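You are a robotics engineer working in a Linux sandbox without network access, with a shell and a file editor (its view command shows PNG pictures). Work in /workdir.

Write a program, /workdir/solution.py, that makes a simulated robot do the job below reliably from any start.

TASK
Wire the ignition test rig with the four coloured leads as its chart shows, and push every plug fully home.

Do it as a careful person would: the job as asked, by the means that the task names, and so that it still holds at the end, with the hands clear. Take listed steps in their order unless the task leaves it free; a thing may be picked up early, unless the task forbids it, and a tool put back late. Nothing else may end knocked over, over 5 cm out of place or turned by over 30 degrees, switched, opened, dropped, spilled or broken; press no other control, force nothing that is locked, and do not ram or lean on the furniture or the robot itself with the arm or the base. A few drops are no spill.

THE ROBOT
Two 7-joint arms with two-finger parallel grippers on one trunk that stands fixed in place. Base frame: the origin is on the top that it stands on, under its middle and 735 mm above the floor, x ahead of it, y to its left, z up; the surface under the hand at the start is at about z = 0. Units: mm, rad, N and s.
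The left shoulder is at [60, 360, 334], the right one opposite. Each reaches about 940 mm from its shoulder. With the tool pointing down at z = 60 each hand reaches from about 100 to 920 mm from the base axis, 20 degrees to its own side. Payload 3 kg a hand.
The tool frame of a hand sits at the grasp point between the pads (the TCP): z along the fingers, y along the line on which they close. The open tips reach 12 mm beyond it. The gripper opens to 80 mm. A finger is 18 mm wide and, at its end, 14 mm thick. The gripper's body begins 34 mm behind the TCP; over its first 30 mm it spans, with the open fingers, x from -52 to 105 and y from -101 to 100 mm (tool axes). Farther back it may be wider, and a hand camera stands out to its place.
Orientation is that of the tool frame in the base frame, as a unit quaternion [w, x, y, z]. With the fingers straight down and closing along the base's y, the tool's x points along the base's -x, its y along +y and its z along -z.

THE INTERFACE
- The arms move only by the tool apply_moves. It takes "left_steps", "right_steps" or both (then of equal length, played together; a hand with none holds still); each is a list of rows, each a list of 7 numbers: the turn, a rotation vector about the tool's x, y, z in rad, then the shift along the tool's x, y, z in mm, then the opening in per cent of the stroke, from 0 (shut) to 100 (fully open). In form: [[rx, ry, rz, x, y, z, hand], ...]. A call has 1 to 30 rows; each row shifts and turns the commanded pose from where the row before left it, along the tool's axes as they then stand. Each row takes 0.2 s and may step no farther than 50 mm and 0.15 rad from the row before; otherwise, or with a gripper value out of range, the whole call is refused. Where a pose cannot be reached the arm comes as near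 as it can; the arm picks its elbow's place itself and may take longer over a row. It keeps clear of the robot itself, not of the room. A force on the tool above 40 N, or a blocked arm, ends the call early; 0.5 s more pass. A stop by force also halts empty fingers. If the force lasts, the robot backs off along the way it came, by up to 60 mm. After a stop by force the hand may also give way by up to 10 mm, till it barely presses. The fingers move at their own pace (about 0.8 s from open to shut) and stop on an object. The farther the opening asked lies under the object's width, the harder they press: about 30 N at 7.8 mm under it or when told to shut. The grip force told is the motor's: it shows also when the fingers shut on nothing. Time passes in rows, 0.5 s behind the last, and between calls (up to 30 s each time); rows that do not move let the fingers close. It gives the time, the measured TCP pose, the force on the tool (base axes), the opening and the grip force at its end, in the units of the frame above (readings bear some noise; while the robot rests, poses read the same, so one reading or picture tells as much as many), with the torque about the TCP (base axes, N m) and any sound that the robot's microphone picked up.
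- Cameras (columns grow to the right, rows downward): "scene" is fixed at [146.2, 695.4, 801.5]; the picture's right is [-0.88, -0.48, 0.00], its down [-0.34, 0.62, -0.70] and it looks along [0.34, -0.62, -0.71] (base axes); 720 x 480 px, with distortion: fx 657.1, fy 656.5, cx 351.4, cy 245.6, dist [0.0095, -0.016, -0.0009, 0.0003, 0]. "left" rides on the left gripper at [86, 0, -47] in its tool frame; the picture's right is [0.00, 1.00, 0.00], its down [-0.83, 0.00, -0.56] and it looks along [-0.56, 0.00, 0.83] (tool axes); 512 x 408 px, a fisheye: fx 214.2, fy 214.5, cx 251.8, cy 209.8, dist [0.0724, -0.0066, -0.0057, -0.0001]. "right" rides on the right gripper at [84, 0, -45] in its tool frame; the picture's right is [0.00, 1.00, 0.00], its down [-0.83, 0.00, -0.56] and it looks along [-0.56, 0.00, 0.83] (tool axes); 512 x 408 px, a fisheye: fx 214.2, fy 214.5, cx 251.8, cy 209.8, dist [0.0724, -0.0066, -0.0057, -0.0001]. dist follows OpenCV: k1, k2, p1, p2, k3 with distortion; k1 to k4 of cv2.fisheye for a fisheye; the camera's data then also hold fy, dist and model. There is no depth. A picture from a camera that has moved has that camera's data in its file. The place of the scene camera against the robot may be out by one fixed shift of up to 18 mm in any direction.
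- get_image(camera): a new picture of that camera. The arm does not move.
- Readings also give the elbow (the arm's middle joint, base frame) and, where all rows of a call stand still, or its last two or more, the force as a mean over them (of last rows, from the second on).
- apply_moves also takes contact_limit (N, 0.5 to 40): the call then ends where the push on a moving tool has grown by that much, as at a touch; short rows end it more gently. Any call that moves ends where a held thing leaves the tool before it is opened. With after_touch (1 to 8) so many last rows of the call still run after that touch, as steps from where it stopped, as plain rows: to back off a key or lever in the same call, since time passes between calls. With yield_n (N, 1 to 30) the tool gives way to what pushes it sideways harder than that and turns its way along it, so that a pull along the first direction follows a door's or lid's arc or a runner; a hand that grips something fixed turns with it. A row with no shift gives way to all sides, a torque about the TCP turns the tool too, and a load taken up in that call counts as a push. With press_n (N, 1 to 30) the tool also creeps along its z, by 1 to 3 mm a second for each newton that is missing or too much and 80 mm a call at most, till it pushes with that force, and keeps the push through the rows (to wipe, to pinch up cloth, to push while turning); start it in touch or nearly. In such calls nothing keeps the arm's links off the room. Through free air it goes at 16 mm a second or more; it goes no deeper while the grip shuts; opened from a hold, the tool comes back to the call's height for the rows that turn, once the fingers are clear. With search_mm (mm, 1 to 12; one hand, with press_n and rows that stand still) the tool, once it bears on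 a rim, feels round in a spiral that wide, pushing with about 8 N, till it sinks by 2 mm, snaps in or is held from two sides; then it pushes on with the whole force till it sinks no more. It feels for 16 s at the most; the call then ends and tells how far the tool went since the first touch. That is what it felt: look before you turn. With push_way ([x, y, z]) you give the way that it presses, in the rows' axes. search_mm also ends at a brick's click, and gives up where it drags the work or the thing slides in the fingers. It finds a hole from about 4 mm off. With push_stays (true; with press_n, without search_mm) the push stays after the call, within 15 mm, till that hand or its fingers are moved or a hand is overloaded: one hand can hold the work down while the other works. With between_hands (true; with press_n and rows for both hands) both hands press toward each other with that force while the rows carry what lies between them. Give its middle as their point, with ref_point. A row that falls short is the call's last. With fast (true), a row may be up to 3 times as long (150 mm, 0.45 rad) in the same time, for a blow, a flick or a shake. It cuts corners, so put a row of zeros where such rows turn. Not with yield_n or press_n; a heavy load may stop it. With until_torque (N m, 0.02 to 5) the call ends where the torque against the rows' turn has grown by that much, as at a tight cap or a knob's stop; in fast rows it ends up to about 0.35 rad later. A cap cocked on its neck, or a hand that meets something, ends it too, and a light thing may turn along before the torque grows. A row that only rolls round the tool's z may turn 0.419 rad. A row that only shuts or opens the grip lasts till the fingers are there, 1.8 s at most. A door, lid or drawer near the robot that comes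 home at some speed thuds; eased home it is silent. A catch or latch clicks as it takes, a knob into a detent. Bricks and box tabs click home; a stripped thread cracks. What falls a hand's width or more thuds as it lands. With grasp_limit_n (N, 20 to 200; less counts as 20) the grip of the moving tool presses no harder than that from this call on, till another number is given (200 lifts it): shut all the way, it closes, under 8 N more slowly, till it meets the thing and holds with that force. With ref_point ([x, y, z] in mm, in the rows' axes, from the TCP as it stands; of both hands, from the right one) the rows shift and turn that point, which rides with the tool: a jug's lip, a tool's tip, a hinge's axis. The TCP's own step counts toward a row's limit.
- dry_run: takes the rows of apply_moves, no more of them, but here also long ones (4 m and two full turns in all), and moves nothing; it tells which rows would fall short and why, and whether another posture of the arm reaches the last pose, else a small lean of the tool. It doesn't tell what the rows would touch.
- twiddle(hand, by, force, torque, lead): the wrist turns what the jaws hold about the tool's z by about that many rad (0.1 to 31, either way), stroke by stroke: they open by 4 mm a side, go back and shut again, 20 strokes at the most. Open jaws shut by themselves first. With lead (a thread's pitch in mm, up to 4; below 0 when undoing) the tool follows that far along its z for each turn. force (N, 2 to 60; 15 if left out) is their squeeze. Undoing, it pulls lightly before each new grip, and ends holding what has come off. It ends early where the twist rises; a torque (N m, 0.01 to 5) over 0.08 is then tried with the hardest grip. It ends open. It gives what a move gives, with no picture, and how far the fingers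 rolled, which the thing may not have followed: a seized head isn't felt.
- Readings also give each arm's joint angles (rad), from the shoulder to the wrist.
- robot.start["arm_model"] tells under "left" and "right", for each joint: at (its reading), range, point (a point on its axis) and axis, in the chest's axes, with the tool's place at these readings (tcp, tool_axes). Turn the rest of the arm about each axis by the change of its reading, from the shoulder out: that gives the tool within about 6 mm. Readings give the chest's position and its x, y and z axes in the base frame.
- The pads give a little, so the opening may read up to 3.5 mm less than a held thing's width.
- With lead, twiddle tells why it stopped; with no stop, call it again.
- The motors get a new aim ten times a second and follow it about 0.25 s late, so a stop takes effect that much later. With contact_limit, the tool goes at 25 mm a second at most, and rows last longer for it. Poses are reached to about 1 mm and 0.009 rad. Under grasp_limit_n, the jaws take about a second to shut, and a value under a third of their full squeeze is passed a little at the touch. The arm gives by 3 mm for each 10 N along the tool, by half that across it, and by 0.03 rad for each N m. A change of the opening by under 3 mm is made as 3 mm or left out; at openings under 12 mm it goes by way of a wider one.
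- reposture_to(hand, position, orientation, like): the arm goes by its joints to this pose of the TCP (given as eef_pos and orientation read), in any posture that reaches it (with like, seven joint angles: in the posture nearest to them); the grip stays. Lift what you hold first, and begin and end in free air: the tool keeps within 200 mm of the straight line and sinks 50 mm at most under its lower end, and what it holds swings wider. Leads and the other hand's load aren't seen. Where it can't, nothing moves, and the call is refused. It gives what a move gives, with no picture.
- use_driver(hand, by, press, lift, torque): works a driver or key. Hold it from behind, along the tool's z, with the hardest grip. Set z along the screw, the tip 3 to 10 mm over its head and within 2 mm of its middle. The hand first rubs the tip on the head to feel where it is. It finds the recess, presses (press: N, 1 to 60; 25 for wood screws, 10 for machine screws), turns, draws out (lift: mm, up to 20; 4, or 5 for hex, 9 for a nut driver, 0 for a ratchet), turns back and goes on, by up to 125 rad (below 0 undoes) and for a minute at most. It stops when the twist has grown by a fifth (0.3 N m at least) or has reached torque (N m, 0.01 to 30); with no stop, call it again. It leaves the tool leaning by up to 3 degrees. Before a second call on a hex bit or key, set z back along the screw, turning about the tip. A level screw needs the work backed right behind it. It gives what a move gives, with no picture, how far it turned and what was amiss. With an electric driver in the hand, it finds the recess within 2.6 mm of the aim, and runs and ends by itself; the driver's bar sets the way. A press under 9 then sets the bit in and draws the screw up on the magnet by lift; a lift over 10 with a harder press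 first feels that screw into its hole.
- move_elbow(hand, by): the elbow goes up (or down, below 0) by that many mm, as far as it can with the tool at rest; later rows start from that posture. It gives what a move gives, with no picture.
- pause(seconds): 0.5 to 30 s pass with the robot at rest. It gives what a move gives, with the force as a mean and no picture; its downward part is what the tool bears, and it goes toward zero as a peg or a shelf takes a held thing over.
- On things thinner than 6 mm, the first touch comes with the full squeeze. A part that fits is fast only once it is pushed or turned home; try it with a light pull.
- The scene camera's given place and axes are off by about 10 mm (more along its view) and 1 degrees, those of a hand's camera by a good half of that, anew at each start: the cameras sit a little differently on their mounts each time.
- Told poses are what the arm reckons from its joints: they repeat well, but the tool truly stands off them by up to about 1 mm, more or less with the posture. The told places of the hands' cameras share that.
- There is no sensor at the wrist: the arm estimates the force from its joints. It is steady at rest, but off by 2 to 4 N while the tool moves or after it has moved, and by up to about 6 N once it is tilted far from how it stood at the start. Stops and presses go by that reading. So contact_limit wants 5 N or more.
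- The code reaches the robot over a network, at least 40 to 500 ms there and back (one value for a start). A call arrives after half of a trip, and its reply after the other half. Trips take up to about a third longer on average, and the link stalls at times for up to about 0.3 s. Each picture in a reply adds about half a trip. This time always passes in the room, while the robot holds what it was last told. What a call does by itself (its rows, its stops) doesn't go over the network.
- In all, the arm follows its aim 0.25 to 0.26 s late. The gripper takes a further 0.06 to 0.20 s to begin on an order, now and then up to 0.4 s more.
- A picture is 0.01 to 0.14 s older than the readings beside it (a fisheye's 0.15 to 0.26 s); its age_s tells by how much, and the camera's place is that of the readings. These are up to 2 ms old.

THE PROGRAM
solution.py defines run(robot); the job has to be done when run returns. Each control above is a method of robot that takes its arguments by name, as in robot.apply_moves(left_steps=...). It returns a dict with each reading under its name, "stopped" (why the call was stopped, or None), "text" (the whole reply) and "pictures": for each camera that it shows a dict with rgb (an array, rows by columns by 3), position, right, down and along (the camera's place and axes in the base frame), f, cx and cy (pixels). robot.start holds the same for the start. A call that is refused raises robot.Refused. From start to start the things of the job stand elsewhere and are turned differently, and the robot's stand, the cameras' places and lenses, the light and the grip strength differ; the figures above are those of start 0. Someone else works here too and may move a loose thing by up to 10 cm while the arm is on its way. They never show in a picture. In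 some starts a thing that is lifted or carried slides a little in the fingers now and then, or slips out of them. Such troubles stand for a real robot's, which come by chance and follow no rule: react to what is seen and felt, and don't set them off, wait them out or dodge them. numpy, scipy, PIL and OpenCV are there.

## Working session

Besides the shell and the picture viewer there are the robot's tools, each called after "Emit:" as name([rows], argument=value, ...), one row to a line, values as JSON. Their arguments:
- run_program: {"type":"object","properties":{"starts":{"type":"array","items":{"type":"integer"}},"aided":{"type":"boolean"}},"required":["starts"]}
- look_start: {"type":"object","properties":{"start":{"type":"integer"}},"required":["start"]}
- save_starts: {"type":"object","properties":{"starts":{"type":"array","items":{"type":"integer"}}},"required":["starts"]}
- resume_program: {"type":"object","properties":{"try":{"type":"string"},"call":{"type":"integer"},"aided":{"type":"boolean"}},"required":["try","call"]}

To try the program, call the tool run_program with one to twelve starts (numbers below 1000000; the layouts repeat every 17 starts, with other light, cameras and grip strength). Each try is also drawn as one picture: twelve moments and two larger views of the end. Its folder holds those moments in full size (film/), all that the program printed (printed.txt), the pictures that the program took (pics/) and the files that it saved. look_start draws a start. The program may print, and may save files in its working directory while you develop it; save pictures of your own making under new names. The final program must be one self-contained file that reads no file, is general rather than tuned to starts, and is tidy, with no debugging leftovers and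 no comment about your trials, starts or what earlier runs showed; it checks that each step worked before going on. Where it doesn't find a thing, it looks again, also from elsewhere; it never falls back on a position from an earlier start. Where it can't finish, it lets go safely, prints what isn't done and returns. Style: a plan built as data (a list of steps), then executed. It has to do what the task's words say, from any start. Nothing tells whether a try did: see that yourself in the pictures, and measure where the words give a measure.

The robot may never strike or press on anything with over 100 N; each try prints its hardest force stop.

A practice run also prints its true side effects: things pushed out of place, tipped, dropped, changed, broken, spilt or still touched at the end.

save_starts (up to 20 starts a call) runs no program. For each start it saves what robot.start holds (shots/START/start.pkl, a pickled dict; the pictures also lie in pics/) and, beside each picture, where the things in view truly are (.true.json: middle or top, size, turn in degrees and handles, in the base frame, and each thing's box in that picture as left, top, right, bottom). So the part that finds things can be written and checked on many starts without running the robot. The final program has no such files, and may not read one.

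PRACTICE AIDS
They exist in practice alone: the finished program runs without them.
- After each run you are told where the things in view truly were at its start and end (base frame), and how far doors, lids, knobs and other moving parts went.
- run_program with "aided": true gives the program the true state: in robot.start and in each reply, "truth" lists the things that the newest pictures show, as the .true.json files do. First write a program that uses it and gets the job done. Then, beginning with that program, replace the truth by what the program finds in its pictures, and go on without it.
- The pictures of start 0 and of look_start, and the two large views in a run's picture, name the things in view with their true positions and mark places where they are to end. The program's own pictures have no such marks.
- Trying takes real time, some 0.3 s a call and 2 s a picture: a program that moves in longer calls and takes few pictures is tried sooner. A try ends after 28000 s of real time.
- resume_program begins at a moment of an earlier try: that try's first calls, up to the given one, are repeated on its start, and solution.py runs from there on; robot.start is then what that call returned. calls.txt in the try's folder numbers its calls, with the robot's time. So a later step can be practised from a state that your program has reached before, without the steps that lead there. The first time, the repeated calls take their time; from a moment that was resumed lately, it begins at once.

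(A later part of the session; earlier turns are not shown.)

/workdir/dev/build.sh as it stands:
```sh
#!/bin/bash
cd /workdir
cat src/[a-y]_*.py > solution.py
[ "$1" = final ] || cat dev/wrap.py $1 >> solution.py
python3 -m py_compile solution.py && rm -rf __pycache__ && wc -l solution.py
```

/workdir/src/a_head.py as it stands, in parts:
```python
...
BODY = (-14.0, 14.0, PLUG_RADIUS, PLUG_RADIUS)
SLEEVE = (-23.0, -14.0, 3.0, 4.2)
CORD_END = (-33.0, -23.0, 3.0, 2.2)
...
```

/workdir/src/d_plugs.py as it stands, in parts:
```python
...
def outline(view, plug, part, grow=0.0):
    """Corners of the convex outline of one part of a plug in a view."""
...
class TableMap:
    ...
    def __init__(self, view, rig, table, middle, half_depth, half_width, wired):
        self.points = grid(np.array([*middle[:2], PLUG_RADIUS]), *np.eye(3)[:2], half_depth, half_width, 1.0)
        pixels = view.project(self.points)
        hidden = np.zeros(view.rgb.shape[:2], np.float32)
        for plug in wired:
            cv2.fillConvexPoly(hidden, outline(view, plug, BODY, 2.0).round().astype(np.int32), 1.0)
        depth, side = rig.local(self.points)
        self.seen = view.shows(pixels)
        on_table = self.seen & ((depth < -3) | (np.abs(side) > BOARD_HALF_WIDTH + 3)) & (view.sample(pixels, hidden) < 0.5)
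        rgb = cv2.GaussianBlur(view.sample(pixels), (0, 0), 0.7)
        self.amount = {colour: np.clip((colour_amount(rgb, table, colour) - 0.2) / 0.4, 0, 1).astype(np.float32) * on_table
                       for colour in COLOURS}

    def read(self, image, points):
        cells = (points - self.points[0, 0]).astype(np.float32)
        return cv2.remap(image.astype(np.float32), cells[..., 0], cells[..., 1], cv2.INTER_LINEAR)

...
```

```bash
cd /workdir && cat src/g_job.py src/h_run.py dev/wrap.py
```

```text
# ---------------------------------------------------------------- the job

# Heights of the TCP.
CORD_HEIGHT, GRASP_HEIGHT, CARRY_HEIGHT, CLOSE_HEIGHT, SURVEY_HEIGHT = 13.2, 14.0, 64.0, 110.0, 230.0
STANDOFF = 22.0  # from the pin's tip to the socket, where both show in one picture
PIN_LENGTH = PIN_TIP - BODY[1]
HOME_GAP = 2.0
MOST_TRIES, MOST_PLANS = 10, 40
TOUCH_FORCE, SEATED_FORCE, BODY_FORCE, SHOULDER_FORCE = 8.0, 18.0, 21.0, 32.0

# Where the hand looks from: the rig's depth, side (toward the other arm), height, and for some also yaw and pitch.
CALIBRATION_POSES = ((-10, 0, 110, 0.0, 0.44), (-15, -40, 95, 0.7, 0.14), (-15, 40, 95, -0.7, 0.14), (-25, 0, 75, 0.0, 0.0),
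                     (-20, 130, 95, 0.0, 0.14))
CHART_POSES = ((-30, 80, 250, 0.0, 0.7), (0, 40, 220, 0.0, 0.8), (-10, 120, 280, 0.0, 0.6))
SURVEY_POSES = ((-30, 20, 230), (10, 170, 180), (10, -130, 180), (-90, 20, 300), (40, 60, 130), (40, -60, 130))
OVERVIEWS = ((360.0, 40.0, 230.0), (420.0, 120.0, 320.0), (330.0, 100.0, 380.0), (440.0, -60.0, 360.0))  # base frame

# How far a fitted plug may be from its guess, in the figures of moved().
ON_TABLE, IN_FINGERS, IN_SOCKET = (3, 3, 0.3, 0.1, 0.01), (5, 2, 4, 0.02, 0.15), (6, 2, 0.3, 0.01, 0.01)


class Job:
    """The steps of the plan, and what is known of the rig and the leads between them."""

    def __init__(self, robot):
        self.arms = {side: Arm(robot, side) for side in ("left", "right")}
        self.arm = None  # the arm that is out over the table
        self.chart = None  # each socket's colour
        self.wired, self.home = set(), set()  # the sockets that hold their plug, and those where it is fully in
        self.lying, self.expected = None, {}  # each socket's loose plug, as last seen and as the plan has it
        self.held, self.bias = None, None  # the held plug's middle and tip in the tool's axes, and the fit's error in them
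        self.inspected = False
        self.awkward = set()
        self.tries, self.pulls, self.asides = Counter(), Counter(), Counter()

    # ---- getting about

    def park(self, side):
        arm = self.arms[side]
        arm.rise(SURVEY_HEIGHT)
        arm.move(np.array([430.0, arm.sign * 400.0, 520.0]), facing(0.0))
        if self.arm is arm:
            self.arm = None

    def use(self, side):
        """Bring one arm into play, with the other out of its way."""
        if self.arm and self.arm.side != side:
            self.park(self.arm.side)
        self.arm = self.arms[side]
        return self.arm

    def use_for(self, points, yaw=0.0):
        """Use the arm whose wrist turns to that yaw and which needn't fold up to get to the points."""
        if abs(yaw) > 1.2:
            return self.use("right" if yaw > 0 else "left")
        if min(map(self.arm.reach, points)) > 400:
            return self.arm
        return self.use(max(self.arms, key=lambda side: min(map(self.arms[side].reach, points))))

    def look_from(self, depth, side, height, yaw=0.0, pitch=0.0):
        arm = self.arm
        arm.rise(height if arm.position[2] < CARRY_HEIGHT + 5 else 0.0)
        arm.move(arm.rig.at(depth, -arm.sign * side, height), facing(arm.rig.yaw + arm.sign * yaw, pitch))
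        return arm.look()

    def look_down_on(self, point):
        depth, side = self.arm.rig.local(point)
        return self.look_from(depth + 55.0, -self.arm.sign * side, CLOSE_HEIGHT)

    # ---- finding things

    def calibrate(self, side):
        """Find the rig with one hand's camera, and that camera's true place on the hand."""
        arm = self.use(side)
        for (x, y, z), middle in zip(OVERVIEWS, (70.0, 20.0, 110.0, -20.0)):
            arm.move(np.array([x, -arm.sign * y, z]), facing(0.0))
            overview = arm.look()
            arm.rig = find_rig(overview)
            if arm.rig is None:
                continue
            views = [self.look_from(depth, middle + aside, *rest) for depth, aside, *rest in CALIBRATION_POSES]
            found = calibrate(views, arm.rig)
            if found:
                arm.mount, arm.rig = found
                arm.table = table_colour(overview.remount(arm.mount), arm.rig)
                return
        raise Trouble("the rig's sockets aren't found")

    def read_chart(self):
        for pose in CHART_POSES:
            self.chart = read_chart(self.look_from(*pose), self.arm.rig)
            if self.chart:
                return
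        raise Trouble("the chart can't be read")

    def amount(self, view, colour):
        return colour_amount(view.rgb, self.arm.table, colour).astype(np.float32)

    def seated(self, socket):
        return seated(self.arm.rig, self.chart[socket], socket)

    def table_map(self, view, middle, half_depth, half_width):
        return TableMap(view, self.arm.rig, self.arm.table, middle, half_depth, half_width, map(self.seated, self.wired))

    def holds_plug(self, view, socket):
        plug = self.seated(socket)
        pixels = view.project(grid(plug.at(-4.0) + 3.0 * UP, plug.axis, leftward(plug.yaw), 5.0, 3.0, 1.0))
        return np.median(view.sample(pixels, self.amount(view, plug.colour))) > 0.25

    def survey(self):
        """See which sockets hold their plug and where the loose plugs lie, unless nothing was touched since."""
        if self.lying is not None:
            return
        found = {colour: [] for colour in COLOURS}
        for pose in SURVEY_POSES:
            view = self.look_from(*pose)
            if pose is SURVEY_POSES[0]:
                self.wired = {socket for socket in range(len(self.chart)) if self.holds_plug(view, socket)}
                self.home &= self.wired
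            table = self.table_map(view, self.arm.rig.at(-150.0, 0.0, 0.0), 190, 460)
            lying, clear = {}, True
            for colour in COLOURS:
                sockets = [socket for socket, own in enumerate(self.chart) if own == colour and socket not in self.wired]
                found[colour] = distinct(found[colour] + table.plugs(colour))[:len(sockets)] if sockets else []
                clear &= sum(score > 0.72 for score, _ in found[colour]) == len(sockets)
                if len(found[colour]) == len(sockets):
                    plugs = sorted((plug for _, plug in found[colour]), key=lambda plug: -plug.centre @ self.arm.rig.left)
                    lying.update(zip(sockets, plugs))
            if clear:
                break
        self.lying = lying

    def make_plan(self):
        """The steps that are still to be done, as things lie now."""
        self.survey()
        waiting = {socket: plug for socket, plug in self.lying.items() if self.tries[socket] < MOST_TRIES}
        costs = [ASIDE_COST * 3 ** self.asides[socket] for socket in range(len(self.chart))]
        moves = plan_moves(self.arm.rig, self.chart, waiting, self.wired, costs)
        self.expected = dict(self.lying)
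        plan = [("seat", socket) for socket in sorted(self.wired - self.home) if self.tries[socket] < MOST_TRIES]
        plan += [("wire", socket) if spot is None else ("set_aside", socket, spot) for socket, spot in moves]
        return plan + [("inspect",)] * bool(plan or not self.inspected)

    # ---- taking and laying down

    def take(self, socket, goal):
        """Take the loose plug that belongs in a socket, with an arm that can also get to the goal."""
        self.survey()
        if any(own not in self.lying or np.linalg.norm(self.lying[own].centre - plug.centre) > 14
               for own, plug in self.expected.items()):
            raise Trouble("the leads have shifted")
        lying, self.lying = self.lying, None
        plug = lying.pop(socket)
        del self.expected[socket]
        self.tries[socket] += 1
        self.use_for([plug.centre, goal], plug.yaw)
        self.arm.opening = FINGER_ROOM
        view = self.look_down_on(plug.centre)
        table = self.table_map(view, plug.centre, 150, 150)
        plug = next((near for _, near in table.plugs(plug.colour) if np.linalg.norm(near.centre - plug.centre) < 20), None)
        if plug is None:
            raise Trouble(f"the {self.chart[socket]} plug isn't where it was")
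        plug, _ = fit_plug(view, self.amount(view, plug.colour), plug, ON_TABLE)
        obstacles = np.vstack([table.points[table.others(plug.colour) > 0.6],
                               *map(plug_points, [*lying.values(), *map(self.seated, self.wired)])])
        if socket in self.awkward or plug_room(plug, obstacles) < 0 and self.pulls[socket] % 3 < 2:
            self.awkward.discard(socket)
            self.pulls[socket] += 1
            self.pull_clear(plug, table, obstacles, lying)
            raise Trouble(f"the {plug.colour} plug had to be pulled clear")
        self.pulls[socket] = 0
        self.awkward.add(socket)
        self.grasp(socket, plug)
        self.awkward.discard(socket)

    def grasp(self, socket, plug):
        arm = self.arm
        arm.move(level(plug.at(GRASP_ALONG), CLOSE_HEIGHT - 10), facing(plug.yaw))
        arm.move(level(plug.at(GRASP_ALONG), 52.0), step=10.0, contact_limit=TOUCH_FORCE)
        view = arm.look()
        plug, share = fit_plug(view, self.amount(view, plug.colour), plug, ON_TABLE)
        if share < 0.45:
            self.awkward.discard(socket)
            raise Trouble(f"the {plug.colour} plug isn't where it was")
        self.close_on(plug.at(GRASP_ALONG), plug.yaw, GRASP_HEIGHT)
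        if abs(arm.width - 2 * PLUG_RADIUS + 0.6) > 1.4:
            raise Trouble(f"the fingers didn't close well on the {plug.colour} plug")
        resting = Plug(plug.colour, level(arm.position - GRASP_ALONG * plug.axis, PLUG_RADIUS), plug.yaw)
        self.held, self.bias = self.in_hand(resting), np.zeros((2, 3))
        seen = self.in_hand(self.find_held(arm.look(), plug.colour))
        self.bias = np.clip(seen - self.held, [[-1, 0, -3.5], [-1, 0, -1.5]], [[5, 0, -0.5], [5, 0, 1.5]])
        self.held = seen - self.bias

    def close_on(self, point, yaw, height):
        """Come down till the fingers' tips are just over the table, and shut them."""
        arm = self.arm
        arm.move(level(point, height + 9), facing(yaw), step=10.0, contact_limit=TOUCH_FORCE)
        if arm.push(level(point, height), step=1.5, contact_limit=TOUCH_FORCE):
            arm.push(arm.position + 0.5 * UP)
        if arm.position[2] > height + 4:
            raise Trouble("something lies under the fingers")
        arm.grip(0.0)

    def in_hand(self, plug):
        return (np.array([plug.centre, plug.at(PIN_TIP)]) - self.arm.position) @ self.arm.axes

    def find_held(self, view, colour):
        """The plug as it shows between the fingers, where it may have slid or tipped."""
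        centre, tip = self.arm.position + (self.held + self.bias) @ self.arm.axes.T
        way = tip - centre
        guess = Plug(colour, centre, np.arctan2(way[1], way[0]), np.arctan2(way[2], np.hypot(*way[:2])))
        amount, fits = self.amount(view, colour), []
        for ahead, up, pitch in product((0.0, -6.0, 6.0), (0.0, -3.0), (0.0, -0.2, 0.2)):
            fits.append(fit_plug(view, amount, moved(guess, [ahead, 0, up, 0, pitch]), IN_FINGERS, held=True))
            if fits[-1][1] > 0.88:
                break
        plug, share = max(fits, key=lambda fit: fit[1])
        if share < 0.6:
            raise Trouble(f"the {colour} plug doesn't sit well in the fingers")
        return plug

    def pull_clear(self, plug, table, obstacles, lying):
        """Take a plug by its cord and draw it back to where the fingers have room round it."""
        rig = self.arm.rig
        grips = [(min(room_beside(place, obstacles, CORD_ROOM / 2 + FINGER_THICKNESS), 4.0) - index / 8, place)
                 for index, place in enumerate(table.cord(plug)) if rig.local(place.centre)[0] < -50]
        if not grips:
            raise Trouble(f"the {plug.colour} cord can't be followed")
        grip = max(grips, key=lambda item: item[0])[1]
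        mates = [other for other in [*lying.values(), *map(self.seated, self.wired)] if other.colour == plug.colour]

        def worth(shift):
            after = Plug(plug.colour, plug.centre + shift, plug.yaw)
            taut = sum(max(0.0, np.linalg.norm(after.centre - mate.centre) - 190) for mate in mates)
            return (min(plug_room(after, obstacles), 20.0) - np.linalg.norm(shift) / 12 - taut / 3
                    - max(0.0, rig.local(after.centre)[0] - ASIDE_DEPTH))

        shift = max((-length * heading(grip.yaw + turn) for length in range(30, 111, 10) for turn in np.linspace(-1.2, 1.2, 9)),
                    key=worth)
        yaw = wrap(2 * grip.yaw) / 2
        arm = self.use_for([grip.centre, grip.centre + shift], yaw)
        arm.opening = CORD_ROOM
        arm.move(level(grip.centre, CLOSE_HEIGHT), facing(yaw))
        self.close_on(grip.centre, yaw, CORD_HEIGHT)
        if arm.width > 1.5:
            arm.move(level(grip.centre, CORD_HEIGHT + 4), step=2.0)
            arm.move(level(grip.centre + shift, CORD_HEIGHT + 4), step=6.0, contact_limit=TOUCH_FORCE)

    def carry(self, position):
        """Lift the held plug over the other leads and bring it down again, pointing at the rig."""
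        arm = self.arm
        arm.rise(CARRY_HEIGHT)
        arm.move(level(position, CARRY_HEIGHT), facing(arm.rig.yaw), step=10.0, contact_limit=SNAG_FORCE)
        arm.move(position, step=10.0, contact_limit=SNAG_FORCE)

    def let_go(self):
        """Lay down what is held, clear of the rig, open the fingers and lift them."""
        arm, held, self.held = self.arm, self.held, None
        if held is not None and arm.width > 2:
            back = max(0.0, arm.rig.local(arm.position)[0] - ASIDE_DEPTH)
            arm.push(arm.aim[0] - back * arm.rig.inward, step=4.0)
            arm.push(level(arm.aim[0], GRASP_HEIGHT + 0.5), step=3.0, contact_limit=TOUCH_FORCE)
        arm.grip(FINGER_ROOM + 2)
        arm.rise(CARRY_HEIGHT)

    def set_aside(self, socket, spot):
        self.take(socket, spot.centre)
        self.asides[socket] += 1
        self.carry(level(spot.at(GRASP_ALONG), GRASP_HEIGHT + 8))
        self.let_go()
        self.expected[socket] = spot

    # ---- plugging in

    def wire(self, socket):
        self.take(socket, self.arm.rig.socket(socket))
        arm, inward = self.arm, self.arm.rig.inward
        hole, touch = self.line_up(socket)
        rest, arm.snapped, self.inspected = arm.force, False, False
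        arm.move(touch - 4.0 * inward, step=6.0, within=0.5)
        arm.push(touch + 4.0 * inward, step=1.5)
        if (arm.position - touch) @ inward < 2.0:
            arm.push(touch - inward, step=2.0)
            arm.feel_in(inward, 12.0, 5.0)
            if (arm.position - touch) @ inward < 2.5:
                raise Trouble(f"the pin doesn't go into {SOCKET_NAMES[socket]}")
        self.press(touch + PIN_LENGTH * inward, rest, BODY_FORCE)
        gap = PIN_LENGTH - (arm.position - touch) @ inward
        if not arm.snapped and gap > 8.0:
            raise Trouble(f"the pin sticks in {SOCKET_NAMES[socket]}")
        self.held = None
        self.wired.add(socket)
        arm.grip(FINGER_ROOM + 2)
        if not arm.snapped:
            self.press_shoulder(hole, max(gap, 4.0))
        if arm.snapped:
            self.home.add(socket)
        arm.rise(CARRY_HEIGHT)

    def line_up(self, socket):
        """Hold the plug level before its socket; returns the socket's mouth and the TCP at which the pin gets there."""
        arm, rig = self.arm, self.arm.rig
        hole = rig.socket(socket)
        self.carry(hole - STANDOFF * rig.inward - facing(rig.yaw) @ self.held[1])
        for _ in range(3):
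            view = arm.look()
            self.held = self.in_hand(self.find_held(view, self.chart[socket])) - self.bias
            ring = find_ring(view, rig, rig.socket(socket))
            if ring is not None:
                hole = level(view.meet(ring, hole, rig.inward), SOCKET_HEIGHT)
            centre, tip = self.held
            droop = np.arctan2(tip[2] - centre[2], centre[0] - tip[0])
            if abs(droop) > 0.25 or not -9.0 < centre[0] < 4.0 or centre[2] > 11.0:
                raise Trouble(f"the {self.chart[socket]} plug has slid in the fingers")
            axes = facing(rig.yaw, droop if abs(droop) > 0.03 else 0.0)
            touch = hole - axes @ tip
            if np.linalg.norm(touch - STANDOFF * rig.inward - arm.position) < 2.5 and np.abs(axes - arm.aim[1]).max() < 0.03:
                break
            arm.move(touch - STANDOFF * rig.inward, axes, step=4.0)
        return hole, hole - arm.aim[1] @ tip

    def press(self, goal, rest, force):
        """Push along the socket's axis till the plug snaps in, and firmly after that; goal is the TCP with the plug home.

        Side load jams the pin, so the hand is steered back onto the axis, and sways a little if the plug sticks.
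        """
        arm, rig = self.arm, self.arm.rig
        sways = [0.0 * UP, rig.left, -rig.left, UP, -UP]
        for _ in range(24):
            lack = (SEATED_FORCE if arm.snapped else force) - (rest - arm.force) @ rig.inward
            if lack < 2.0:
                sways.pop(0)
                if arm.snapped or not sways:
                    break
            ahead = (goal - arm.position) @ rig.inward
            astray = goal - ahead * rig.inward + 0.8 * sways[0] - arm.position
            if ahead < -3.0 or arm.push(arm.aim[0] + np.clip(lack / 4, 0.0, 3.0) * rig.inward + 0.8 * astray, step=1.5):
                break
        arm.push(arm.position + rig.inward, step=2.0)

    def press_shoulder(self, hole, gap):
        """Hold the sleeve of a plug that stands out by gap and push on the back of its body, where the fingers can't slip."""
        arm, rig = self.arm, self.arm.rig
        goal = hole + (BODY[0] - BODY[1] - FINGER_WIDTH / 2 - 1.0) * rig.inward + 3.0 * UP
        arm.move(goal - (gap + 3.0) * rig.inward, facing(rig.yaw), step=6.0, within=0.7, contact_limit=SNAG_FORCE)
        arm.grip(0.0)
        self.press(goal, arm.force, SHOULDER_FORCE)
        arm.grip(FINGER_ROOM + 2)

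    def gap(self, view, socket):
        """How far a plug stands out of its socket; None if it doesn't show there."""
        home = self.seated(socket)
        amount = self.amount(view, home.colour)
        plug, share = max((fit_plug(view, amount, moved(home, [-out, 0, 0, 0, 0]), IN_SOCKET) for out in (0.0, 4.0, 8.0)),
                          key=lambda fit: fit[1])
        return (home.centre - plug.centre) @ home.axis if share > 0.5 else None

    def seat(self, socket):
        """Push home a plug that is in its socket but may not be fully in."""
        self.tries[socket] += 1
        self.lying = None
        arm = self.use_for([self.arm.rig.socket(socket)])
        arm.opening, arm.snapped = FINGER_ROOM + 2, False
        gap = self.gap(self.look_down_on(self.seated(socket).centre), socket)
        if gap is None:
            raise Trouble(f"the plug doesn't show in {SOCKET_NAMES[socket]}")
        arm.move(level(self.seated(socket).at(-gap - 27.0), CARRY_HEIGHT), step=20.0)
        self.press_shoulder(arm.rig.socket(socket), max(gap, 0.0))
        gap = self.gap(self.look_down_on(self.seated(socket).centre), socket)
        if not arm.snapped and (gap is None or gap > HOME_GAP):
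            raise Trouble(f"the plug doesn't go home in {SOCKET_NAMES[socket]}")
        self.home.add(socket)

    def inspect(self):
        """Look at every plug from above; one that stands out isn't home."""
        groups = [range(0, 2), range(2, 4), range(4, 6), range(6, 8)][::self.arm.sign]
        for group in groups[::-1]:
            middle = np.mean([self.seated(socket).centre for socket in group], axis=0)
            self.use_for([middle])
            view = self.look_down_on(middle)
            for socket in self.home.intersection(group):
                gap = self.gap(view, socket)
                if gap is None or gap > HOME_GAP:
                    self.home.discard(socket)
        self.inspected, self.lying = True, None

    # ---- running steps

    def carry_out(self, plan):
        for action, *arguments in plan:
            getattr(self, action)(*arguments)

    def undone(self):
        return [name for socket, name in enumerate(SOCKET_NAMES) if socket not in self.home]


PREPARATION = [("park", "left"), ("park", "right"), ("calibrate", "left"), ("calibrate", "right"), ("read_chart",)]


def run(robot):
    job = Job(robot)
    job.carry_out(PREPARATION)
    for _ in range(MOST_PLANS):
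        try:
            plan = job.make_plan()
            job.carry_out(plan)
            if not plan or not job.undone():
                break
        except Trouble as trouble:
            print(f"planning again: {trouble}")
            job.let_go()
    job.park(job.arm.side)
    print(f"not done: {', '.join(job.undone())}" if job.undone() else "all plugs are home")


# ======== development instrumentation
import pickle as _pickle, traceback as _tb
np.set_printoptions(precision=2, suppress=True, linewidth=200)
_log = open('log.txt', 'w'); _state = {'n': 0, 'truth': None, 't': 0}
def _fmt(a):
    if isinstance(a, Plug): return f'<{a.colour[0]} {a.centre.round(1)} {np.degrees(a.yaw):.1f} {np.degrees(a.pitch):.1f}>'
    if isinstance(a, (View, TableMap, Arm)): return type(a).__name__
    if isinstance(a, np.ndarray) and a.size > 12: return 'array'
    if isinstance(a, float): return f'{a:.2f}'
    if isinstance(a, (tuple, list)): return '(' + ', '.join(map(_fmt, a)) + ')'
    if isinstance(a, dict): return '{' + ', '.join(f'{k}:{_fmt(v)}' for k, v in a.items()) + '}'
    return str(a).replace('\n', '')
def _w(*a): _log.write(f"[{_state['n']} {_state['t']:.0f}s] " + ' '.join(map(_fmt, a)) + '\n'); _log.flush()
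Job.note = lambda self, *a: _w('  note', *a)
class _Proxy:
    def __init__(s, r): s._r = r; s.start = r.start; s.Refused = r.Refused
    def __getattr__(s, name):
        f = getattr(s._r, name)
        def call(**kw):
            r = f(**kw); _state['n'] += 1; _state['t'] = r.get('time_s', _state['t'])
            if name == 'get_image':
                _state['truth'] = r.get('truth')
                _w('   picture', kw['camera'], ' '.join(f"{t['name'][0]}{[int(v) for v in t['centre']]}{(t['yaw']+270)%360-180:.0f}/{t['tilt']}".replace(' ', '') for t in (r.get('truth') or []) if 'plug' in t['name']))
            else:
                h = kw.get('hand') or ('left' if 'left_steps' in kw else 'right')
                if f'{h}_eef_pos' in r: _w('    ', name[:5], h[0], r[f'{h}_eef_pos'], 'F', r[f'{h}_contact_force'], 'w', r[f'{h}_grip_width'], 'j', np.round(r[f'{h}_joint angles'], 1), 'STOP ' + r['stopped'] if r['stopped'] else '')
                extra = [l for l in r['text'].split('\n') if not l.startswith(('left_', 'right_', 'chest', 'time_s', 'stopped', 'truth'))and 'joints allow' not in l]
                if extra: _w('     TEXT', ' | '.join(extra)[:200])
            return r
        return call
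def _trace(cls, name):
    f = getattr(cls, name)
    def g(self, *a, **k):
        if name not in _QUIET: _w('>', name, *a)
        try: r = f(self, *a, **k)
        except Trouble as e:
            _w('!', name, e); raise
        if r is not None and not isinstance(r, (Arm, TableMap)): _w('<', name, r)
        if name == 'survey': _w('lying', self.lying, self.wired, self.home)
        if name in ('grasp', 'line_up'): _w('held', self.held, self.bias)
        if name == 'calibrate': _pickle.dump({s: (a.mount, a.rig and (a.rig.x, a.rig.y, a.rig.yaw), a.table) for s, a in self.arms.items()}, open('cal.pkl', 'wb')); _w('cal', self.arm.mount, self.arm.rig)
        return r
    setattr(cls, name, g)
_QUIET = ('fit',)
for _n in list(vars(Job)):
    if not _n.startswith('_') and callable(getattr(Job, _n)) and _n not in ('note', 'use', 'use_for', 'table_map', 'in_hand', 'amount', 'seated', 'holds_plug', 'look_from', 'look_down_on', 'carry_out', 'undone'): _trace(Job, _n)
_fit = fit_plug
def fit_plug(view, amount, start, spread, held=False):
    r = _fit(view, amount, start, spread, held); _w('    fit', start, r); return r
_run = run
def run(robot):
    try: _run(_Proxy(robot))
    except Exception: _w(_tb.format_exc()); raise
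```

```bash
cd /workdir && python3 - <<'E'
import re
p='src/d_plugs.py'; s=open(p).read()
s=s.replace("""        for plug in wired:
            cv2.fillConvexPoly(hidden, outline(view, plug, BODY, 2.0).round().astype(np.int32), 1.0)
""","""        for plug, part in product(wired, (BODY, SLEEVE, CORD_END)):
            cv2.fillConvexPoly(hidden, outline(view, plug, part, 2.0).round().astype(np.int32), 1.0)
""")
open(p,'w').write(s)
p='src/g_job.py'; s=open(p).read()
s=s.replace("HOME_GAP = 2.0","HOME_GAP = 2.6")
open(p,'w').write(s)
E
dev/build.sh; cat dev/t9.py; cat dev/lib.py; cat dev/show.py; python3 dev/t9.py 2>&1 | cut -c1-220 | head -60
```

```text
1134 solution.py
exec(open('dev/lib.py').read())
class A: pass
E=[]; H=[]
for s in (1,2,3,4,6,11):
    D=load(f'007_start{s}'); chart='yellow yellow red blue red blue green green'.split()
    for n in sorted(D):
        v,side,tr,g,tab=D[n]
        j=Job.__new__(Job); j.arm=A(); j.arm.rig=g; j.arm.table=tab; j.chart=chart
        true={k:p for k in range(8) for p in tr if np.linalg.norm(p.centre-seated(g,chart[k],k).centre)<12}
        if v.position[2]>260 and n>27:
            j.wired={k for k in range(8) if j.holds_plug(v,k)}
            if j.wired!=set(true): print(s,n,'wired',j.wired,set(true))
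            t=time.time(); tm=j.table_map(v,g.at(-150,0,0),190,460)
            for c in COLOURS:
                L=[p for p in tr if p.colour==c and p.centre[2]<20]; F=tm.plugs(c)
                for k,(sc,p) in enumerate(F):
                    d=min([np.linalg.norm(p.centre-q.centre)+20*abs(wrap(p.yaw-q.yaw)) for q in L],default=99)
                    if d>9 and k<len(L) or d>9 and sc>.7 or d<9 and sc<.72: print(s,n,c,k,len(L),f'{sc:.2f} {d:.0f}',p.centre.round())
                    E.append((d<9,sc))
                if len(F)<len(L): print(s,n,c,'few',[q.centre.round() for q in L],v.position.round())
        if n in sorted(D)[-3:] and 150<v.position[2]<180:
            for k,p in true.items():
                if abs(p.centre[1]-v.position[1])<100: gp=j.gap(v,k); H.append((round(g.x/50-.3)*50+15-14-p.centre[0],np.nan if gp is None else gp,k,s))
E=np.array(E); print(np.percentile(E[E[:,0]==1,1],[0,5,50]),np.percentile(E[E[:,0]==0,1],[50,95,100]),time.time()-t)
print(' '.join(f'{a:.0f}:{b:.1f}({s}/{k})' for a,b,k,s in sorted(H)))
import glob,pickle,time,sys
import numpy as np
from PIL import Image
exec(compile(''.join(open(f).read() for f in sorted(glob.glob('/workdir/src/[a-y]_*.py'))),'all','exec'))
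np.set_printoptions(precision=2,suppress=True,linewidth=170)
STARTS=[1,2,3,4,5,6,8,11,12,14,15,27]
def draw(v,plugs,centre,half=45,z=4,img=None,held=False):
    c=np.round(centre).astype(int); a=np.clip(v.rgb*1.3 if img is None else np.repeat(img[...,None]*200,3,2),0,255).astype(np.uint8)
    a=cv2.copyMakeBorder(a,half,half,half,half,0)[c[1]:c[1]+2*half,c[0]:c[0]+2*half]; a=cv2.resize(a,None,fx=z,fy=z,interpolation=cv2.INTER_CUBIC)
    for p in plugs:
        for _,px,_ in rim(v,p,held):
            for q in px: cv2.circle(a,tuple(((q-c+half+.5)*z-.5).round().astype(int)),0,(255,255,255),-1)
    return a[::-1,::-1].copy()
def sheet(ims,n,path='pics/m.png'):
    ims=ims+[ims[0]*0]*(-len(ims)%n)
    Image.fromarray(np.vstack([np.hstack(ims[i:i+n]) for i in range(0,len(ims),n)])).save(path)
def tool(rd,h):
    q=rd[h+'_orientation']; return np.array(rd[h+'_eef_pos']),Rotation.from_quat([*q[1:],q[0]]).as_matrix()
import json,re
sys.path.insert(0,'/workdir/dev')
from show import files as _files
def load(run):
    """{call: (view, side, truth plugs, rig, table)}"""
    cal=pickle.load(open(f'runs/{run}/cal.pkl','rb')); out={}
    T={int(l[1:].split()[0]):l for l in open(f'runs/{run}/log.txt') if '   picture' in l}
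    names={c[0]:c for c in COLOURS}
    for n,f in _files(run).items():
        side='left' if 'left' in f else 'right'; d=json.load(open(f[:-4]+'.json')); d['rgb']=np.array(Image.open(f).convert('RGB'))
        tr=[]
        for c,x,y,z,yaw in re.findall(r'([yrbg])\[(-?\d+),(-?\d+),(-?\d+)\](-?\d+)/',T[n]):
            a=np.radians(float(yaw)); tr.append(Plug(names[c],np.array([x,y,z],float)-3*heading(a),a))
        out[n]=(View(d,cal[side][0]),side,tr,Rig(*cal[side][1]),cal[side][2])
    return out
def flat(v,g,z=6,half=(130,300),depth=-100,gain=1.5):
    pts=grid(g.at(depth,0,z),-g.left,-g.inward,half[1],half[0],1.0)
    return np.clip(v.sample(v.project(pts))*gain,0,255).astype(np.uint8), lambda p:(np.stack([half[1]-g.local(q:=np.array([v.meet(v.project(a),UP*z,UP) for a in np.atleast_2d(p)]))[1],half[0]+depth-g.local(q)[0]],1)).round().astype(int)
"""show.py "RUN:calls RUN:calls" [crop] [zoom]: the program's pictures by call number, upright"""
import sys,glob,re,numpy as np
from PIL import Image, ImageDraw
def files(run):
    F=sorted((int(m[1]),f) for f in glob.glob(f'runs/{run}/pics/*.png') if (m:=re.search(r'(\d+)_(left|right)\.png',f)) and int(m[1])>0)
    C=[int(l[1:].split()[0]) for l in open(f'runs/{run}/log.txt') if '   picture' in l]
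    return dict(zip(C[::-1],[f for _,f in F][::-1]))
if __name__=='__main__':
    crop=eval(sys.argv[2]) if len(sys.argv)>2 else (56,40,456,408); z=float(sys.argv[3]) if len(sys.argv)>3 else .8
    F=[]
    for spec in sys.argv[1].split():
        run,sel=spec.split(':'); S=set()
        for part in sel.split(','):
            a=[int(v) for v in part.split('-')]; S|=set(range(a[0],a[-1]+1))
        F+=[(f"{run.split('start')[1]}:{i}",f) for i,f in sorted(files(run).items()) if i in S]
    w,h=int((crop[2]-crop[0])*z),int((crop[3]-crop[1])*z); n=max(1,1600//w)
    W=Image.new('RGB',(w*min(n,len(F)),h*((len(F)+n-1)//n)))
    for k,(i,f) in enumerate(F):
        a=np.array(Image.open(f).convert('RGB'))[::-1,::-1].astype(float); a=255*(a/255)**0.8
        im=Image.fromarray(a.astype(np.uint8)).crop(crop).resize((w,h),Image.BICUBIC); ImageDraw.Draw(im).text((3,3),str(i),fill=(255,255,0))
        W.paste(im,(w*(k%n),h*(k//n)))
    W.save('pics/m.png'); print([f[0] for f in F])
1 30 green 0 2 0.72 4 [ 350. -133.    6.]
1 30 green 1 2 0.69 17 [ 352. -205.    6.]
1 59 green 1 2 0.67 9 [ 349. -207.    6.]
2 30 blue 1 2 0.69 6 [ 353. -160.    6.]
2 30 green 1 2 0.70 11 [ 318. -194.    6.]
2 59 blue 1 2 0.71 5 [ 353. -159.    6.]
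2 59 green 1 2 0.72 6 [ 317. -195.    6.]
2 88 blue 1 2 0.70 7 [ 353. -160.    6.]
2 88 green 1 2 0.70 9 [ 317. -195.    6.]
2 101 blue 1 2 0.69 7 [ 353. -160.    6.]
2 101 green 1 2 0.70 9 [ 317. -195.    6.]
2 159 yellow 0 0 0.71 99 [281. 191.   6.]
3 61 yellow 1 2 0.80 11 [333. 231.   6.]
4 30 green 0 2 0.72 5 [ 317. -139.    6.]
4 30 green few [array([ 317., -135.,    6.]), array([ 304., -204.,    6.])] [301. 191. 275.]
4 87 green few [array([ 317., -135.,    6.]), array([ 304., -204.,    6.])] [302. 178. 275.]
6 30 green 0 2 0.70 5 [ 279. -141.    6.]
6 30 green 1 2 0.62 16 [ 299. -216.    6.]
6 59 green 0 2 0.71 5 [ 279. -142.    6.]
6 59 green 1 2 0.68 69 [ 288. -213.    6.]
6 116 blue few [array([268., -12.,   6.]), array([303., -76.,   6.])] [254. 100. 283.]
6 147 blue 0 1 0.94 70 [271.   4.   6.]
6 147 green 1 2 0.70 5 [ 296. -212.    6.]
6 177 blue 0 1 0.69 68 [271.   1.   6.]
11 59 blue few [array([ 368., -112.,    6.]), array([ 343., -179.,    6.])] [301.  -0. 279.]
11 86 blue 0 1 0.89 71 [371. -96.   6.]
11 86 blue 1 1 0.73 163 [279. -60.   6.]
11 116 blue 0 1 0.92 68 [374. -98.   6.]
11 144 blue 0 1 0.91 68 [373. -97.   6.]
11 144 blue 1 1 0.82 132 [255. -58.   6.]
11 174 blue few [array([379., -99.,   6.])] [ 302. -136.  280.]
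11 177 blue few [array([379., -99.,   6.])] [ 302. -137.  280.]
11 180 blue few [array([379., -99.,   6.])] [ 302. -179.  280.]
11 209 blue 0 1 0.63 70 [372. -98.   6.]
11 238 blue 0 1 0.66 76 [366. -93.   6.]
[0.69 0.72 0.94] [0.63 0.91 0.94] 2.8903322219848633
-0:0.9(2/5) -0:1.1(2/5) -0:0.1(2/1) -0:0.2(11/1) -0:0.3(1/1) -0:0.4(4/1) -0:0.4(2/7) -0:0.8(4/7) 0:-0.1(11/2) 0:0.0(11/0) 0:0.1(2/0) 0:0.2(2/2) 0:0.2(11/2) 0:0.2(1/0) 0:0.3(3/0) 0:0.4(1/2) 0:0.6(3/2) 0:0.7(2/2) 0:0.7(3/2
```

Emit:
run_program(starts=[0,1,2,3,4,5], aided=true)

```text
start 0: the program ran to its end; ended at 552 s after 302 calls; force stops 0; side effects: none; picture: runs/009_start0/film.png
truly, at the start (base frame, mm): yellow patch lead middle [265.0, 231.0, 3.0]; yellow plug middle [354.0, 280.0, 6.0], turned -82.0 degrees; yellow plug middle [364.0, 209.0, 6.0], turned -82.0 degrees; red patch lead middle [214.0, 106.0, 4.0]; red plug middle [313.0, 139.0, 6.0], turned -94.0 degrees; red plug middle [305.0, 66.0, 6.0], turned -89.0 degrees; blue patch lead middle [223.0, 10.0, 4.0]; blue plug middle [322.0, 2.0, 6.0], turned -114.0 degrees; blue plug middle [297.0, -62.0, 6.0], turned -115.0 degrees; green patch lead middle [210.0, -132.0, 3.0]; green plug middle [311.0, -125.0, 6.0], turned -107.0 degrees; green plug middle [291.0, -194.0, 6.0], turned -107.0 degrees
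truly, at the end (base frame, mm): yellow patch lead middle [311.0, 229.0, 15.0]; yellow plug middle [404.0, 275.0, 30.0], turned -90.0 degrees; yellow plug middle [404.0, 182.0, 30.0], turned -90.0 degrees; red patch lead middle [313.0, 70.0, 16.0]; red plug middle [404.0, 140.0, 30.0], turned -90.0 degrees; red plug middle [404.0, 2.0, 30.0], turned -90.0 degrees; blue patch lead middle [313.0, 30.0, 14.0]; blue plug middle [404.0, 98.0, 30.0], turned -90.0 degrees; blue plug middle [402.0, -40.0, 30.0], turned -90.0 degrees; green patch lead middle [311.0, -133.0, 15.0]; green plug middle [403.0, -82.0, 30.0], turned -90.0 degrees; green plug middle [404.0, -185.0, 30.0], turned -90.0 degrees
planning again: the leads have shifted
planning again: the leads have shifted
all plugs are home

start 1: the program ran to its end; ended at 554 s after 305 calls; force stops 0; side effects: none; picture: runs/009_start1/film.png
truly, at the start (base frame, mm): yellow patch lead middle [252.0, 209.0, 3.0]; yellow plug middle [337.0, 265.0, 6.0], turned -77.0 degrees; yellow plug middle [353.0, 195.0, 6.0], turned -77.0 degrees; red patch lead middle [251.0, 89.0, 3.0]; red plug middle [347.0, 123.0, 6.0], turned -91.0 degrees; red plug middle [345.0, 51.0, 6.0], turned -91.0 degrees; blue patch lead middle [231.0, -51.0, 3.0]; blue plug middle [317.0, 2.0, 6.0], turned -79.0 degrees; blue plug middle [331.0, -68.0, 6.0], turned -79.0 degrees; green patch lead middle [255.0, -166.0, 3.0]; green plug middle [351.0, -132.0, 6.0], turned -91.0 degrees; green plug middle [350.0, -204.0, 6.0], turned -91.0 degrees
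truly, at the end (base frame, mm): yellow patch lead middle [311.0, 229.0, 15.0]; yellow plug middle [404.0, 275.0, 30.0], turned -90.0 degrees; yellow plug middle [404.0, 182.0, 30.0], turned -90.0 degrees; red patch lead middle [313.0, 72.0, 14.0]; red plug middle [404.0, 140.0, 30.0], turned -90.0 degrees; red plug middle [404.0, 2.0, 30.0], turned -90.0 degrees; blue patch lead middle [313.0, 30.0, 16.0]; blue plug middle [404.0, 98.0, 30.0], turned -90.0 degrees; blue plug middle [403.0, -40.0, 30.0], turned -91.0 degrees; green patch lead middle [310.0, -133.0, 15.0]; green plug middle [402.0, -82.0, 30.0], turned -90.0 degrees; green plug middle [403.0, -185.0, 30.0], turned -90.0 degrees
all plugs are home

start 2: the program ran to its end; ended at 617 s after 329 calls; force stops 0; side effects: none; picture: runs/009_start2/film.png
truly, at the start (base frame, mm): yellow patch lead middle [242.0, 297.0, 3.0]; yellow plug middle [341.0, 278.0, 6.0], turned -121.0 degrees; yellow plug middle [304.0, 216.0, 6.0], turned -121.0 degrees; red patch lead middle [253.0, 167.0, 3.0]; red plug middle [353.0, 151.0, 6.0], turned -120.0 degrees; red plug middle [318.0, 88.0, 6.0], turned -120.0 degrees; blue patch lead middle [268.0, -105.0, 3.0]; blue plug middle [367.0, -84.0, 6.0], turned -99.0 degrees; blue plug middle [356.0, -155.0, 6.0], turned -98.0 degrees; green patch lead middle [232.0, -143.0, 4.0]; green plug middle [331.0, -119.0, 6.0], turned -96.0 degrees; green plug middle [322.0, -191.0, 6.0], turned -97.0 degrees
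truly, at the end (base frame, mm): yellow patch lead middle [311.0, 228.0, 14.0]; yellow plug middle [404.0, 275.0, 30.0], turned -90.0 degrees; yellow plug middle [404.0, 182.0, 30.0], turned -90.0 degrees; red patch lead middle [313.0, 72.0, 14.0]; red plug middle [404.0, 140.0, 30.0], turned -90.0 degrees; red plug middle [403.0, 2.0, 30.0], turned -90.0 degrees; blue patch lead middle [320.0, 7.0, 17.0]; blue plug middle [404.0, 98.0, 30.0], turned -90.0 degrees; blue plug middle [404.0, -40.0, 30.0], turned -90.0 degrees; green patch lead middle [313.0, -118.0, 18.0]; green plug middle [403.0, -82.0, 30.0], turned -90.0 degrees; green plug middle [404.0, -185.0, 30.0], turned -90.0 degrees
planning again: the leads have shifted
all plugs are home

start 3: the program ran to its end; ended at 594 s after 334 calls; force stops 0; side effects: none; picture: runs/009_start3/film.png
truly, at the start (base frame, mm): yellow patch lead middle [270.0, 149.0, 4.0]; yellow plug middle [332.0, 229.0, 6.0], turned -59.0 degrees; yellow plug middle [369.0, 168.0, 6.0], turned -59.0 degrees; red patch lead middle [257.0, 100.0, 3.0]; red plug middle [358.0, 84.0, 6.0], turned -118.0 degrees; red plug middle [322.0, 22.0, 6.0], turned -120.0 degrees; blue patch lead middle [278.0, -58.0, 3.0]; blue plug middle [374.0, -27.0, 6.0], turned -93.0 degrees; blue plug middle [370.0, -99.0, 6.0], turned -93.0 degrees; green patch lead middle [250.0, -276.0, 3.0]; green plug middle [335.0, -221.0, 6.0], turned -78.0 degrees; green plug middle [350.0, -291.0, 6.0], turned -78.0 degrees
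truly, at the end (base frame, mm): yellow patch lead middle [314.0, 161.0, 17.0]; yellow plug middle [404.0, 225.0, 30.0], turned -90.0 degrees; yellow plug middle [404.0, 132.0, 30.0], turned -90.0 degrees; red patch lead middle [319.0, 40.0, 15.0]; red plug middle [404.0, 90.0, 30.0], turned -90.0 degrees; red plug middle [404.0, -48.0, 30.0], turned -90.0 degrees; blue patch lead middle [313.0, -21.0, 14.0]; blue plug middle [404.0, 48.0, 30.0], turned -90.0 degrees; blue plug middle [403.0, -90.0, 30.0], turned -90.0 degrees; green patch lead middle [311.0, -183.0, 15.0]; green plug middle [404.0, -132.0, 30.0], turned -90.0 degrees; green plug middle [404.0, -235.0, 30.0], turned -91.0 degrees
all plugs are home

start 4: the program ran to its end; ended at 627 s after 329 calls; force stops 0; side effects: none; picture: runs/009_start4/film.png
truly, at the start (base frame, mm): yellow patch lead middle [270.0, 283.0, 3.0]; yellow plug middle [369.0, 263.0, 6.0], turned -122.0 degrees; yellow plug middle [330.0, 202.0, 6.0], turned -122.0 degrees; red patch lead middle [228.0, 110.0, 3.0]; red plug middle [325.0, 143.0, 6.0], turned -92.0 degrees; red plug middle [322.0, 71.0, 6.0], turned -92.0 degrees; blue patch lead middle [233.0, -66.0, 3.0]; blue plug middle [315.0, -5.0, 6.0], turned -74.0 degrees; blue plug middle [333.0, -75.0, 6.0], turned -73.0 degrees; green plug middle [320.0, -136.0, 6.0], turned -102.0 degrees; green plug middle [307.0, -205.0, 6.0], turned -103.0 degrees
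truly, at the end (base frame, mm): yellow patch lead middle [311.0, 229.0, 15.0]; yellow plug middle [404.0, 275.0, 30.0], turned -90.0 degrees; yellow plug middle [404.0, 182.0, 30.0], turned -90.0 degrees; red patch lead middle [313.0, 72.0, 14.0]; red plug middle [404.0, 140.0, 30.0], turned -90.0 degrees; red plug middle [404.0, 2.0, 30.0], turned -90.0 degrees; blue patch lead middle [313.0, 29.0, 16.0]; blue plug middle [404.0, 98.0, 30.0], turned -90.0 degrees; blue plug middle [404.0, -40.0, 30.0], turned -90.0 degrees; green patch lead middle [311.0, -133.0, 15.0]; green plug middle [404.0, -82.0, 30.0], turned -90.0 degrees; green plug middle [404.0, -185.0, 30.0], turned -90.0 degrees
all plugs are home

start 5: the program ran to its end; ended at 580 s after 295 calls; force stops 0; side effects: none; picture: runs/009_start5/film.png
truly, at the start (base frame, mm): yellow patch lead middle [208.0, 182.0, 3.0]; yellow plug middle [307.0, 204.0, 6.0], turned -98.0 degrees; yellow plug middle [296.0, 133.0, 6.0], turned -98.0 degrees; red patch lead middle [243.0, 21.0, 4.0]; red plug middle [327.0, 83.0, 6.0], turned -72.0 degrees; red plug middle [344.0, 7.0, 6.0], turned -80.0 degrees; blue patch lead middle [253.0, -67.0, 3.0]; blue plug middle [349.0, -42.0, 6.0], turned -96.0 degrees; blue plug middle [345.0, -113.0, 6.0], turned -96.0 degrees; green patch lead middle [257.0, -199.0, 3.0]; green plug middle [356.0, -178.0, 6.0], turned -99.0 degrees; green plug middle [345.0, -249.0, 6.0], turned -99.0 degrees
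truly, at the end (base frame, mm): yellow patch lead middle [311.0, 179.0, 15.0]; yellow plug middle [404.0, 225.0, 30.0], turned -90.0 degrees; yellow plug middle [404.0, 132.0, 30.0], turned -90.0 degrees; red patch lead middle [313.0, 22.0, 14.0]; red plug middle [404.0, 90.0, 30.0], turned -90.0 degrees; red plug middle [403.0, -48.0, 30.0], turned -90.0 degrees; blue patch lead middle [313.0, -21.0, 16.0]; blue plug middle [404.0, 48.0, 30.0], turned -90.0 degrees; blue plug middle [404.0, -90.0, 30.0], turned -90.0 degrees; green patch lead middle [311.0, -184.0, 15.0]; green plug middle [403.0, -132.0, 30.0], turned -90.0 degrees; green plug middle [404.0, -235.0, 30.0], turned -90.0 degrees
all plugs are home
```

```bash
cd /workdir && for s in 0 1; do echo == $s; grep -E "> (wire|set_aside|seat|press_shoulder|pull_clear|inspect)|! |heard|< gap" runs/009_start$s/log.txt | cut -c1-150; done; ls runs/009_start0; cat shots/0/pics/*scene*.true.json | head -c 1500
```

```text
== 0
[32 55s] > wire 2
[53 93s]      TEXT heard: snap
[58 101s] > wire 1
[61 110s] ! take the leads have shifted
[61 110s] ! wire the leads have shifted
[62 114s] > wire 1
[83 147s]      TEXT heard: snap
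[89 156s] > wire 0
[113 201s]      TEXT heard: snap
[119 210s] > wire 3
[143 259s]      TEXT heard: snap
[150 269s] > wire 4
[153 278s] ! take the leads have shifted
[153 278s] ! wire the leads have shifted
[154 281s] > wire 4
[181 324s] > press_shoulder [414.85   1.61  30.  ] 5.26
[189 336s]      TEXT heard: snap
[192 342s] > wire 5
[223 401s]      TEXT heard: snap
[226 406s] > wire 6
[253 455s]      TEXT heard: snap
[258 462s] > wire 7
[284 511s]      TEXT heard: snap
[289 518s] > inspect
[292 522s] < gap 1.43
[292 522s] < gap 0.38
[294 524s] < gap -0.59
[294 524s] < gap 1.80
[296 527s] < gap -0.28
[296 527s] < gap 0.92
[300 541s] < gap -0.96
[300 541s] < gap -0.69
== 1
[32 56s] > wire 0
[53 94s]      TEXT heard: snap
[59 103s] > wire 1
[83 149s]      TEXT heard: snap
[89 158s] > wire 2
[114 204s]      TEXT heard: snap
[120 214s] > wire 3
[146 264s]      TEXT heard: snap
[151 272s] > wire 4
[179 322s]      TEXT heard: snap
[182 327s] > wire 5
[218 386s] > press_shoulder [416.32 -39.31  30.  ] 4.04
[224 396s]      TEXT heard: snap
[229 405s] > wire 6
[259 462s]      TEXT heard: snap
[262 467s] > wire 7
[289 516s]      TEXT heard: snap
[292 521s] > inspect
[295 525s] < gap 1.99
[295 525s] < gap 1.59
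[297 527s] < gap 0.19
[297 527s] < gap 2.13
[299 529s] < gap 0.02
[299 529s] < gap 0.80
[303 543s] < gap 0.07
[303 543s] < gap 0.19
cal.pkl
calls.txt
film
film.png
log.txt
pics
printed.txt
solution.py
{"time_s": 0.0, "things": [{"name": "yellow patch lead", "centre": [265.0, 231.0, 3.0], "corners": [[340.0, 205.0, 6.0], [329.0, 277.0, 6.0], [220.0, 256.0, 2.0], [236.0, 189.0, 2.0]], "top_z": 6.0, "box": [387, 376, 484, 452]}, {"name": "yellow plug", "centre": [354.0, 280.0, 6.0], "size": [12.0, 12.0, 52.0], "yaw": -82.0, "tilt": 90, "foot_top_z": [0.0, 12.0], "box": [351, 407, 388, 423]}, {"name": "yellow plug", "centre": [364.0, 209.0, 6.0], "size": [12.0, 12.0, 52.0], "yaw": -82.0, "tilt": 90, "foot_top_z": [0.0, 12.0], "box": [370, 366, 405, 380]}, {"name": "red patch lead", "centre": [214.0, 106.0, 4.0], "corners": [[288.0, 141.0, 6.0], [181.0, 142.0, 3.0], [171.0, 76.0, 8.0], [280.0, 66.0, 6.0]], "top_z": 9.0, "box": [456, 324, 553, 394]}, {"name": "red plug", "centre": [313.0, 139.0, 6.0], "size": [12.0, 12.0, 52.0], "yaw": -94.0, "tilt": 90, "foot_top_z": [0.0, 12.0], "box": [425, 343, 458, 361]}, {"name": "red plug", "centre": [305.0, 66.0, 6.0], "size": [12.0, 12.0, 52.0], "yaw": -89.0, "tilt": 90, "foot_top_z": [0.0, 12.0], "box": [449, 312, 482, 327]}, {"name": "blue patch lead", "centre": [223.0, 10.0, 4.0], "corners": [[299.0, 12.0, 6.0], [201.0, 60.0, 3.0], [177.0, -2.0, 2.0], [274.0, -52.0, 6.0]], "top_z": 7.0, "box": [482, 275, 562, 345]}, {"name": "blue plug", "centre": [322.0, 2.0, 6.0], "size": [12.0, 12.0, 52.0], "yaw": -114.0, "tilt": 90, "foot_top_z": [-1.0, 13.0], "box": [459, 276, 484, 298]}, {"name": "blue plug", "centre": [297.0, -62.0, 6.0], "siz
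```

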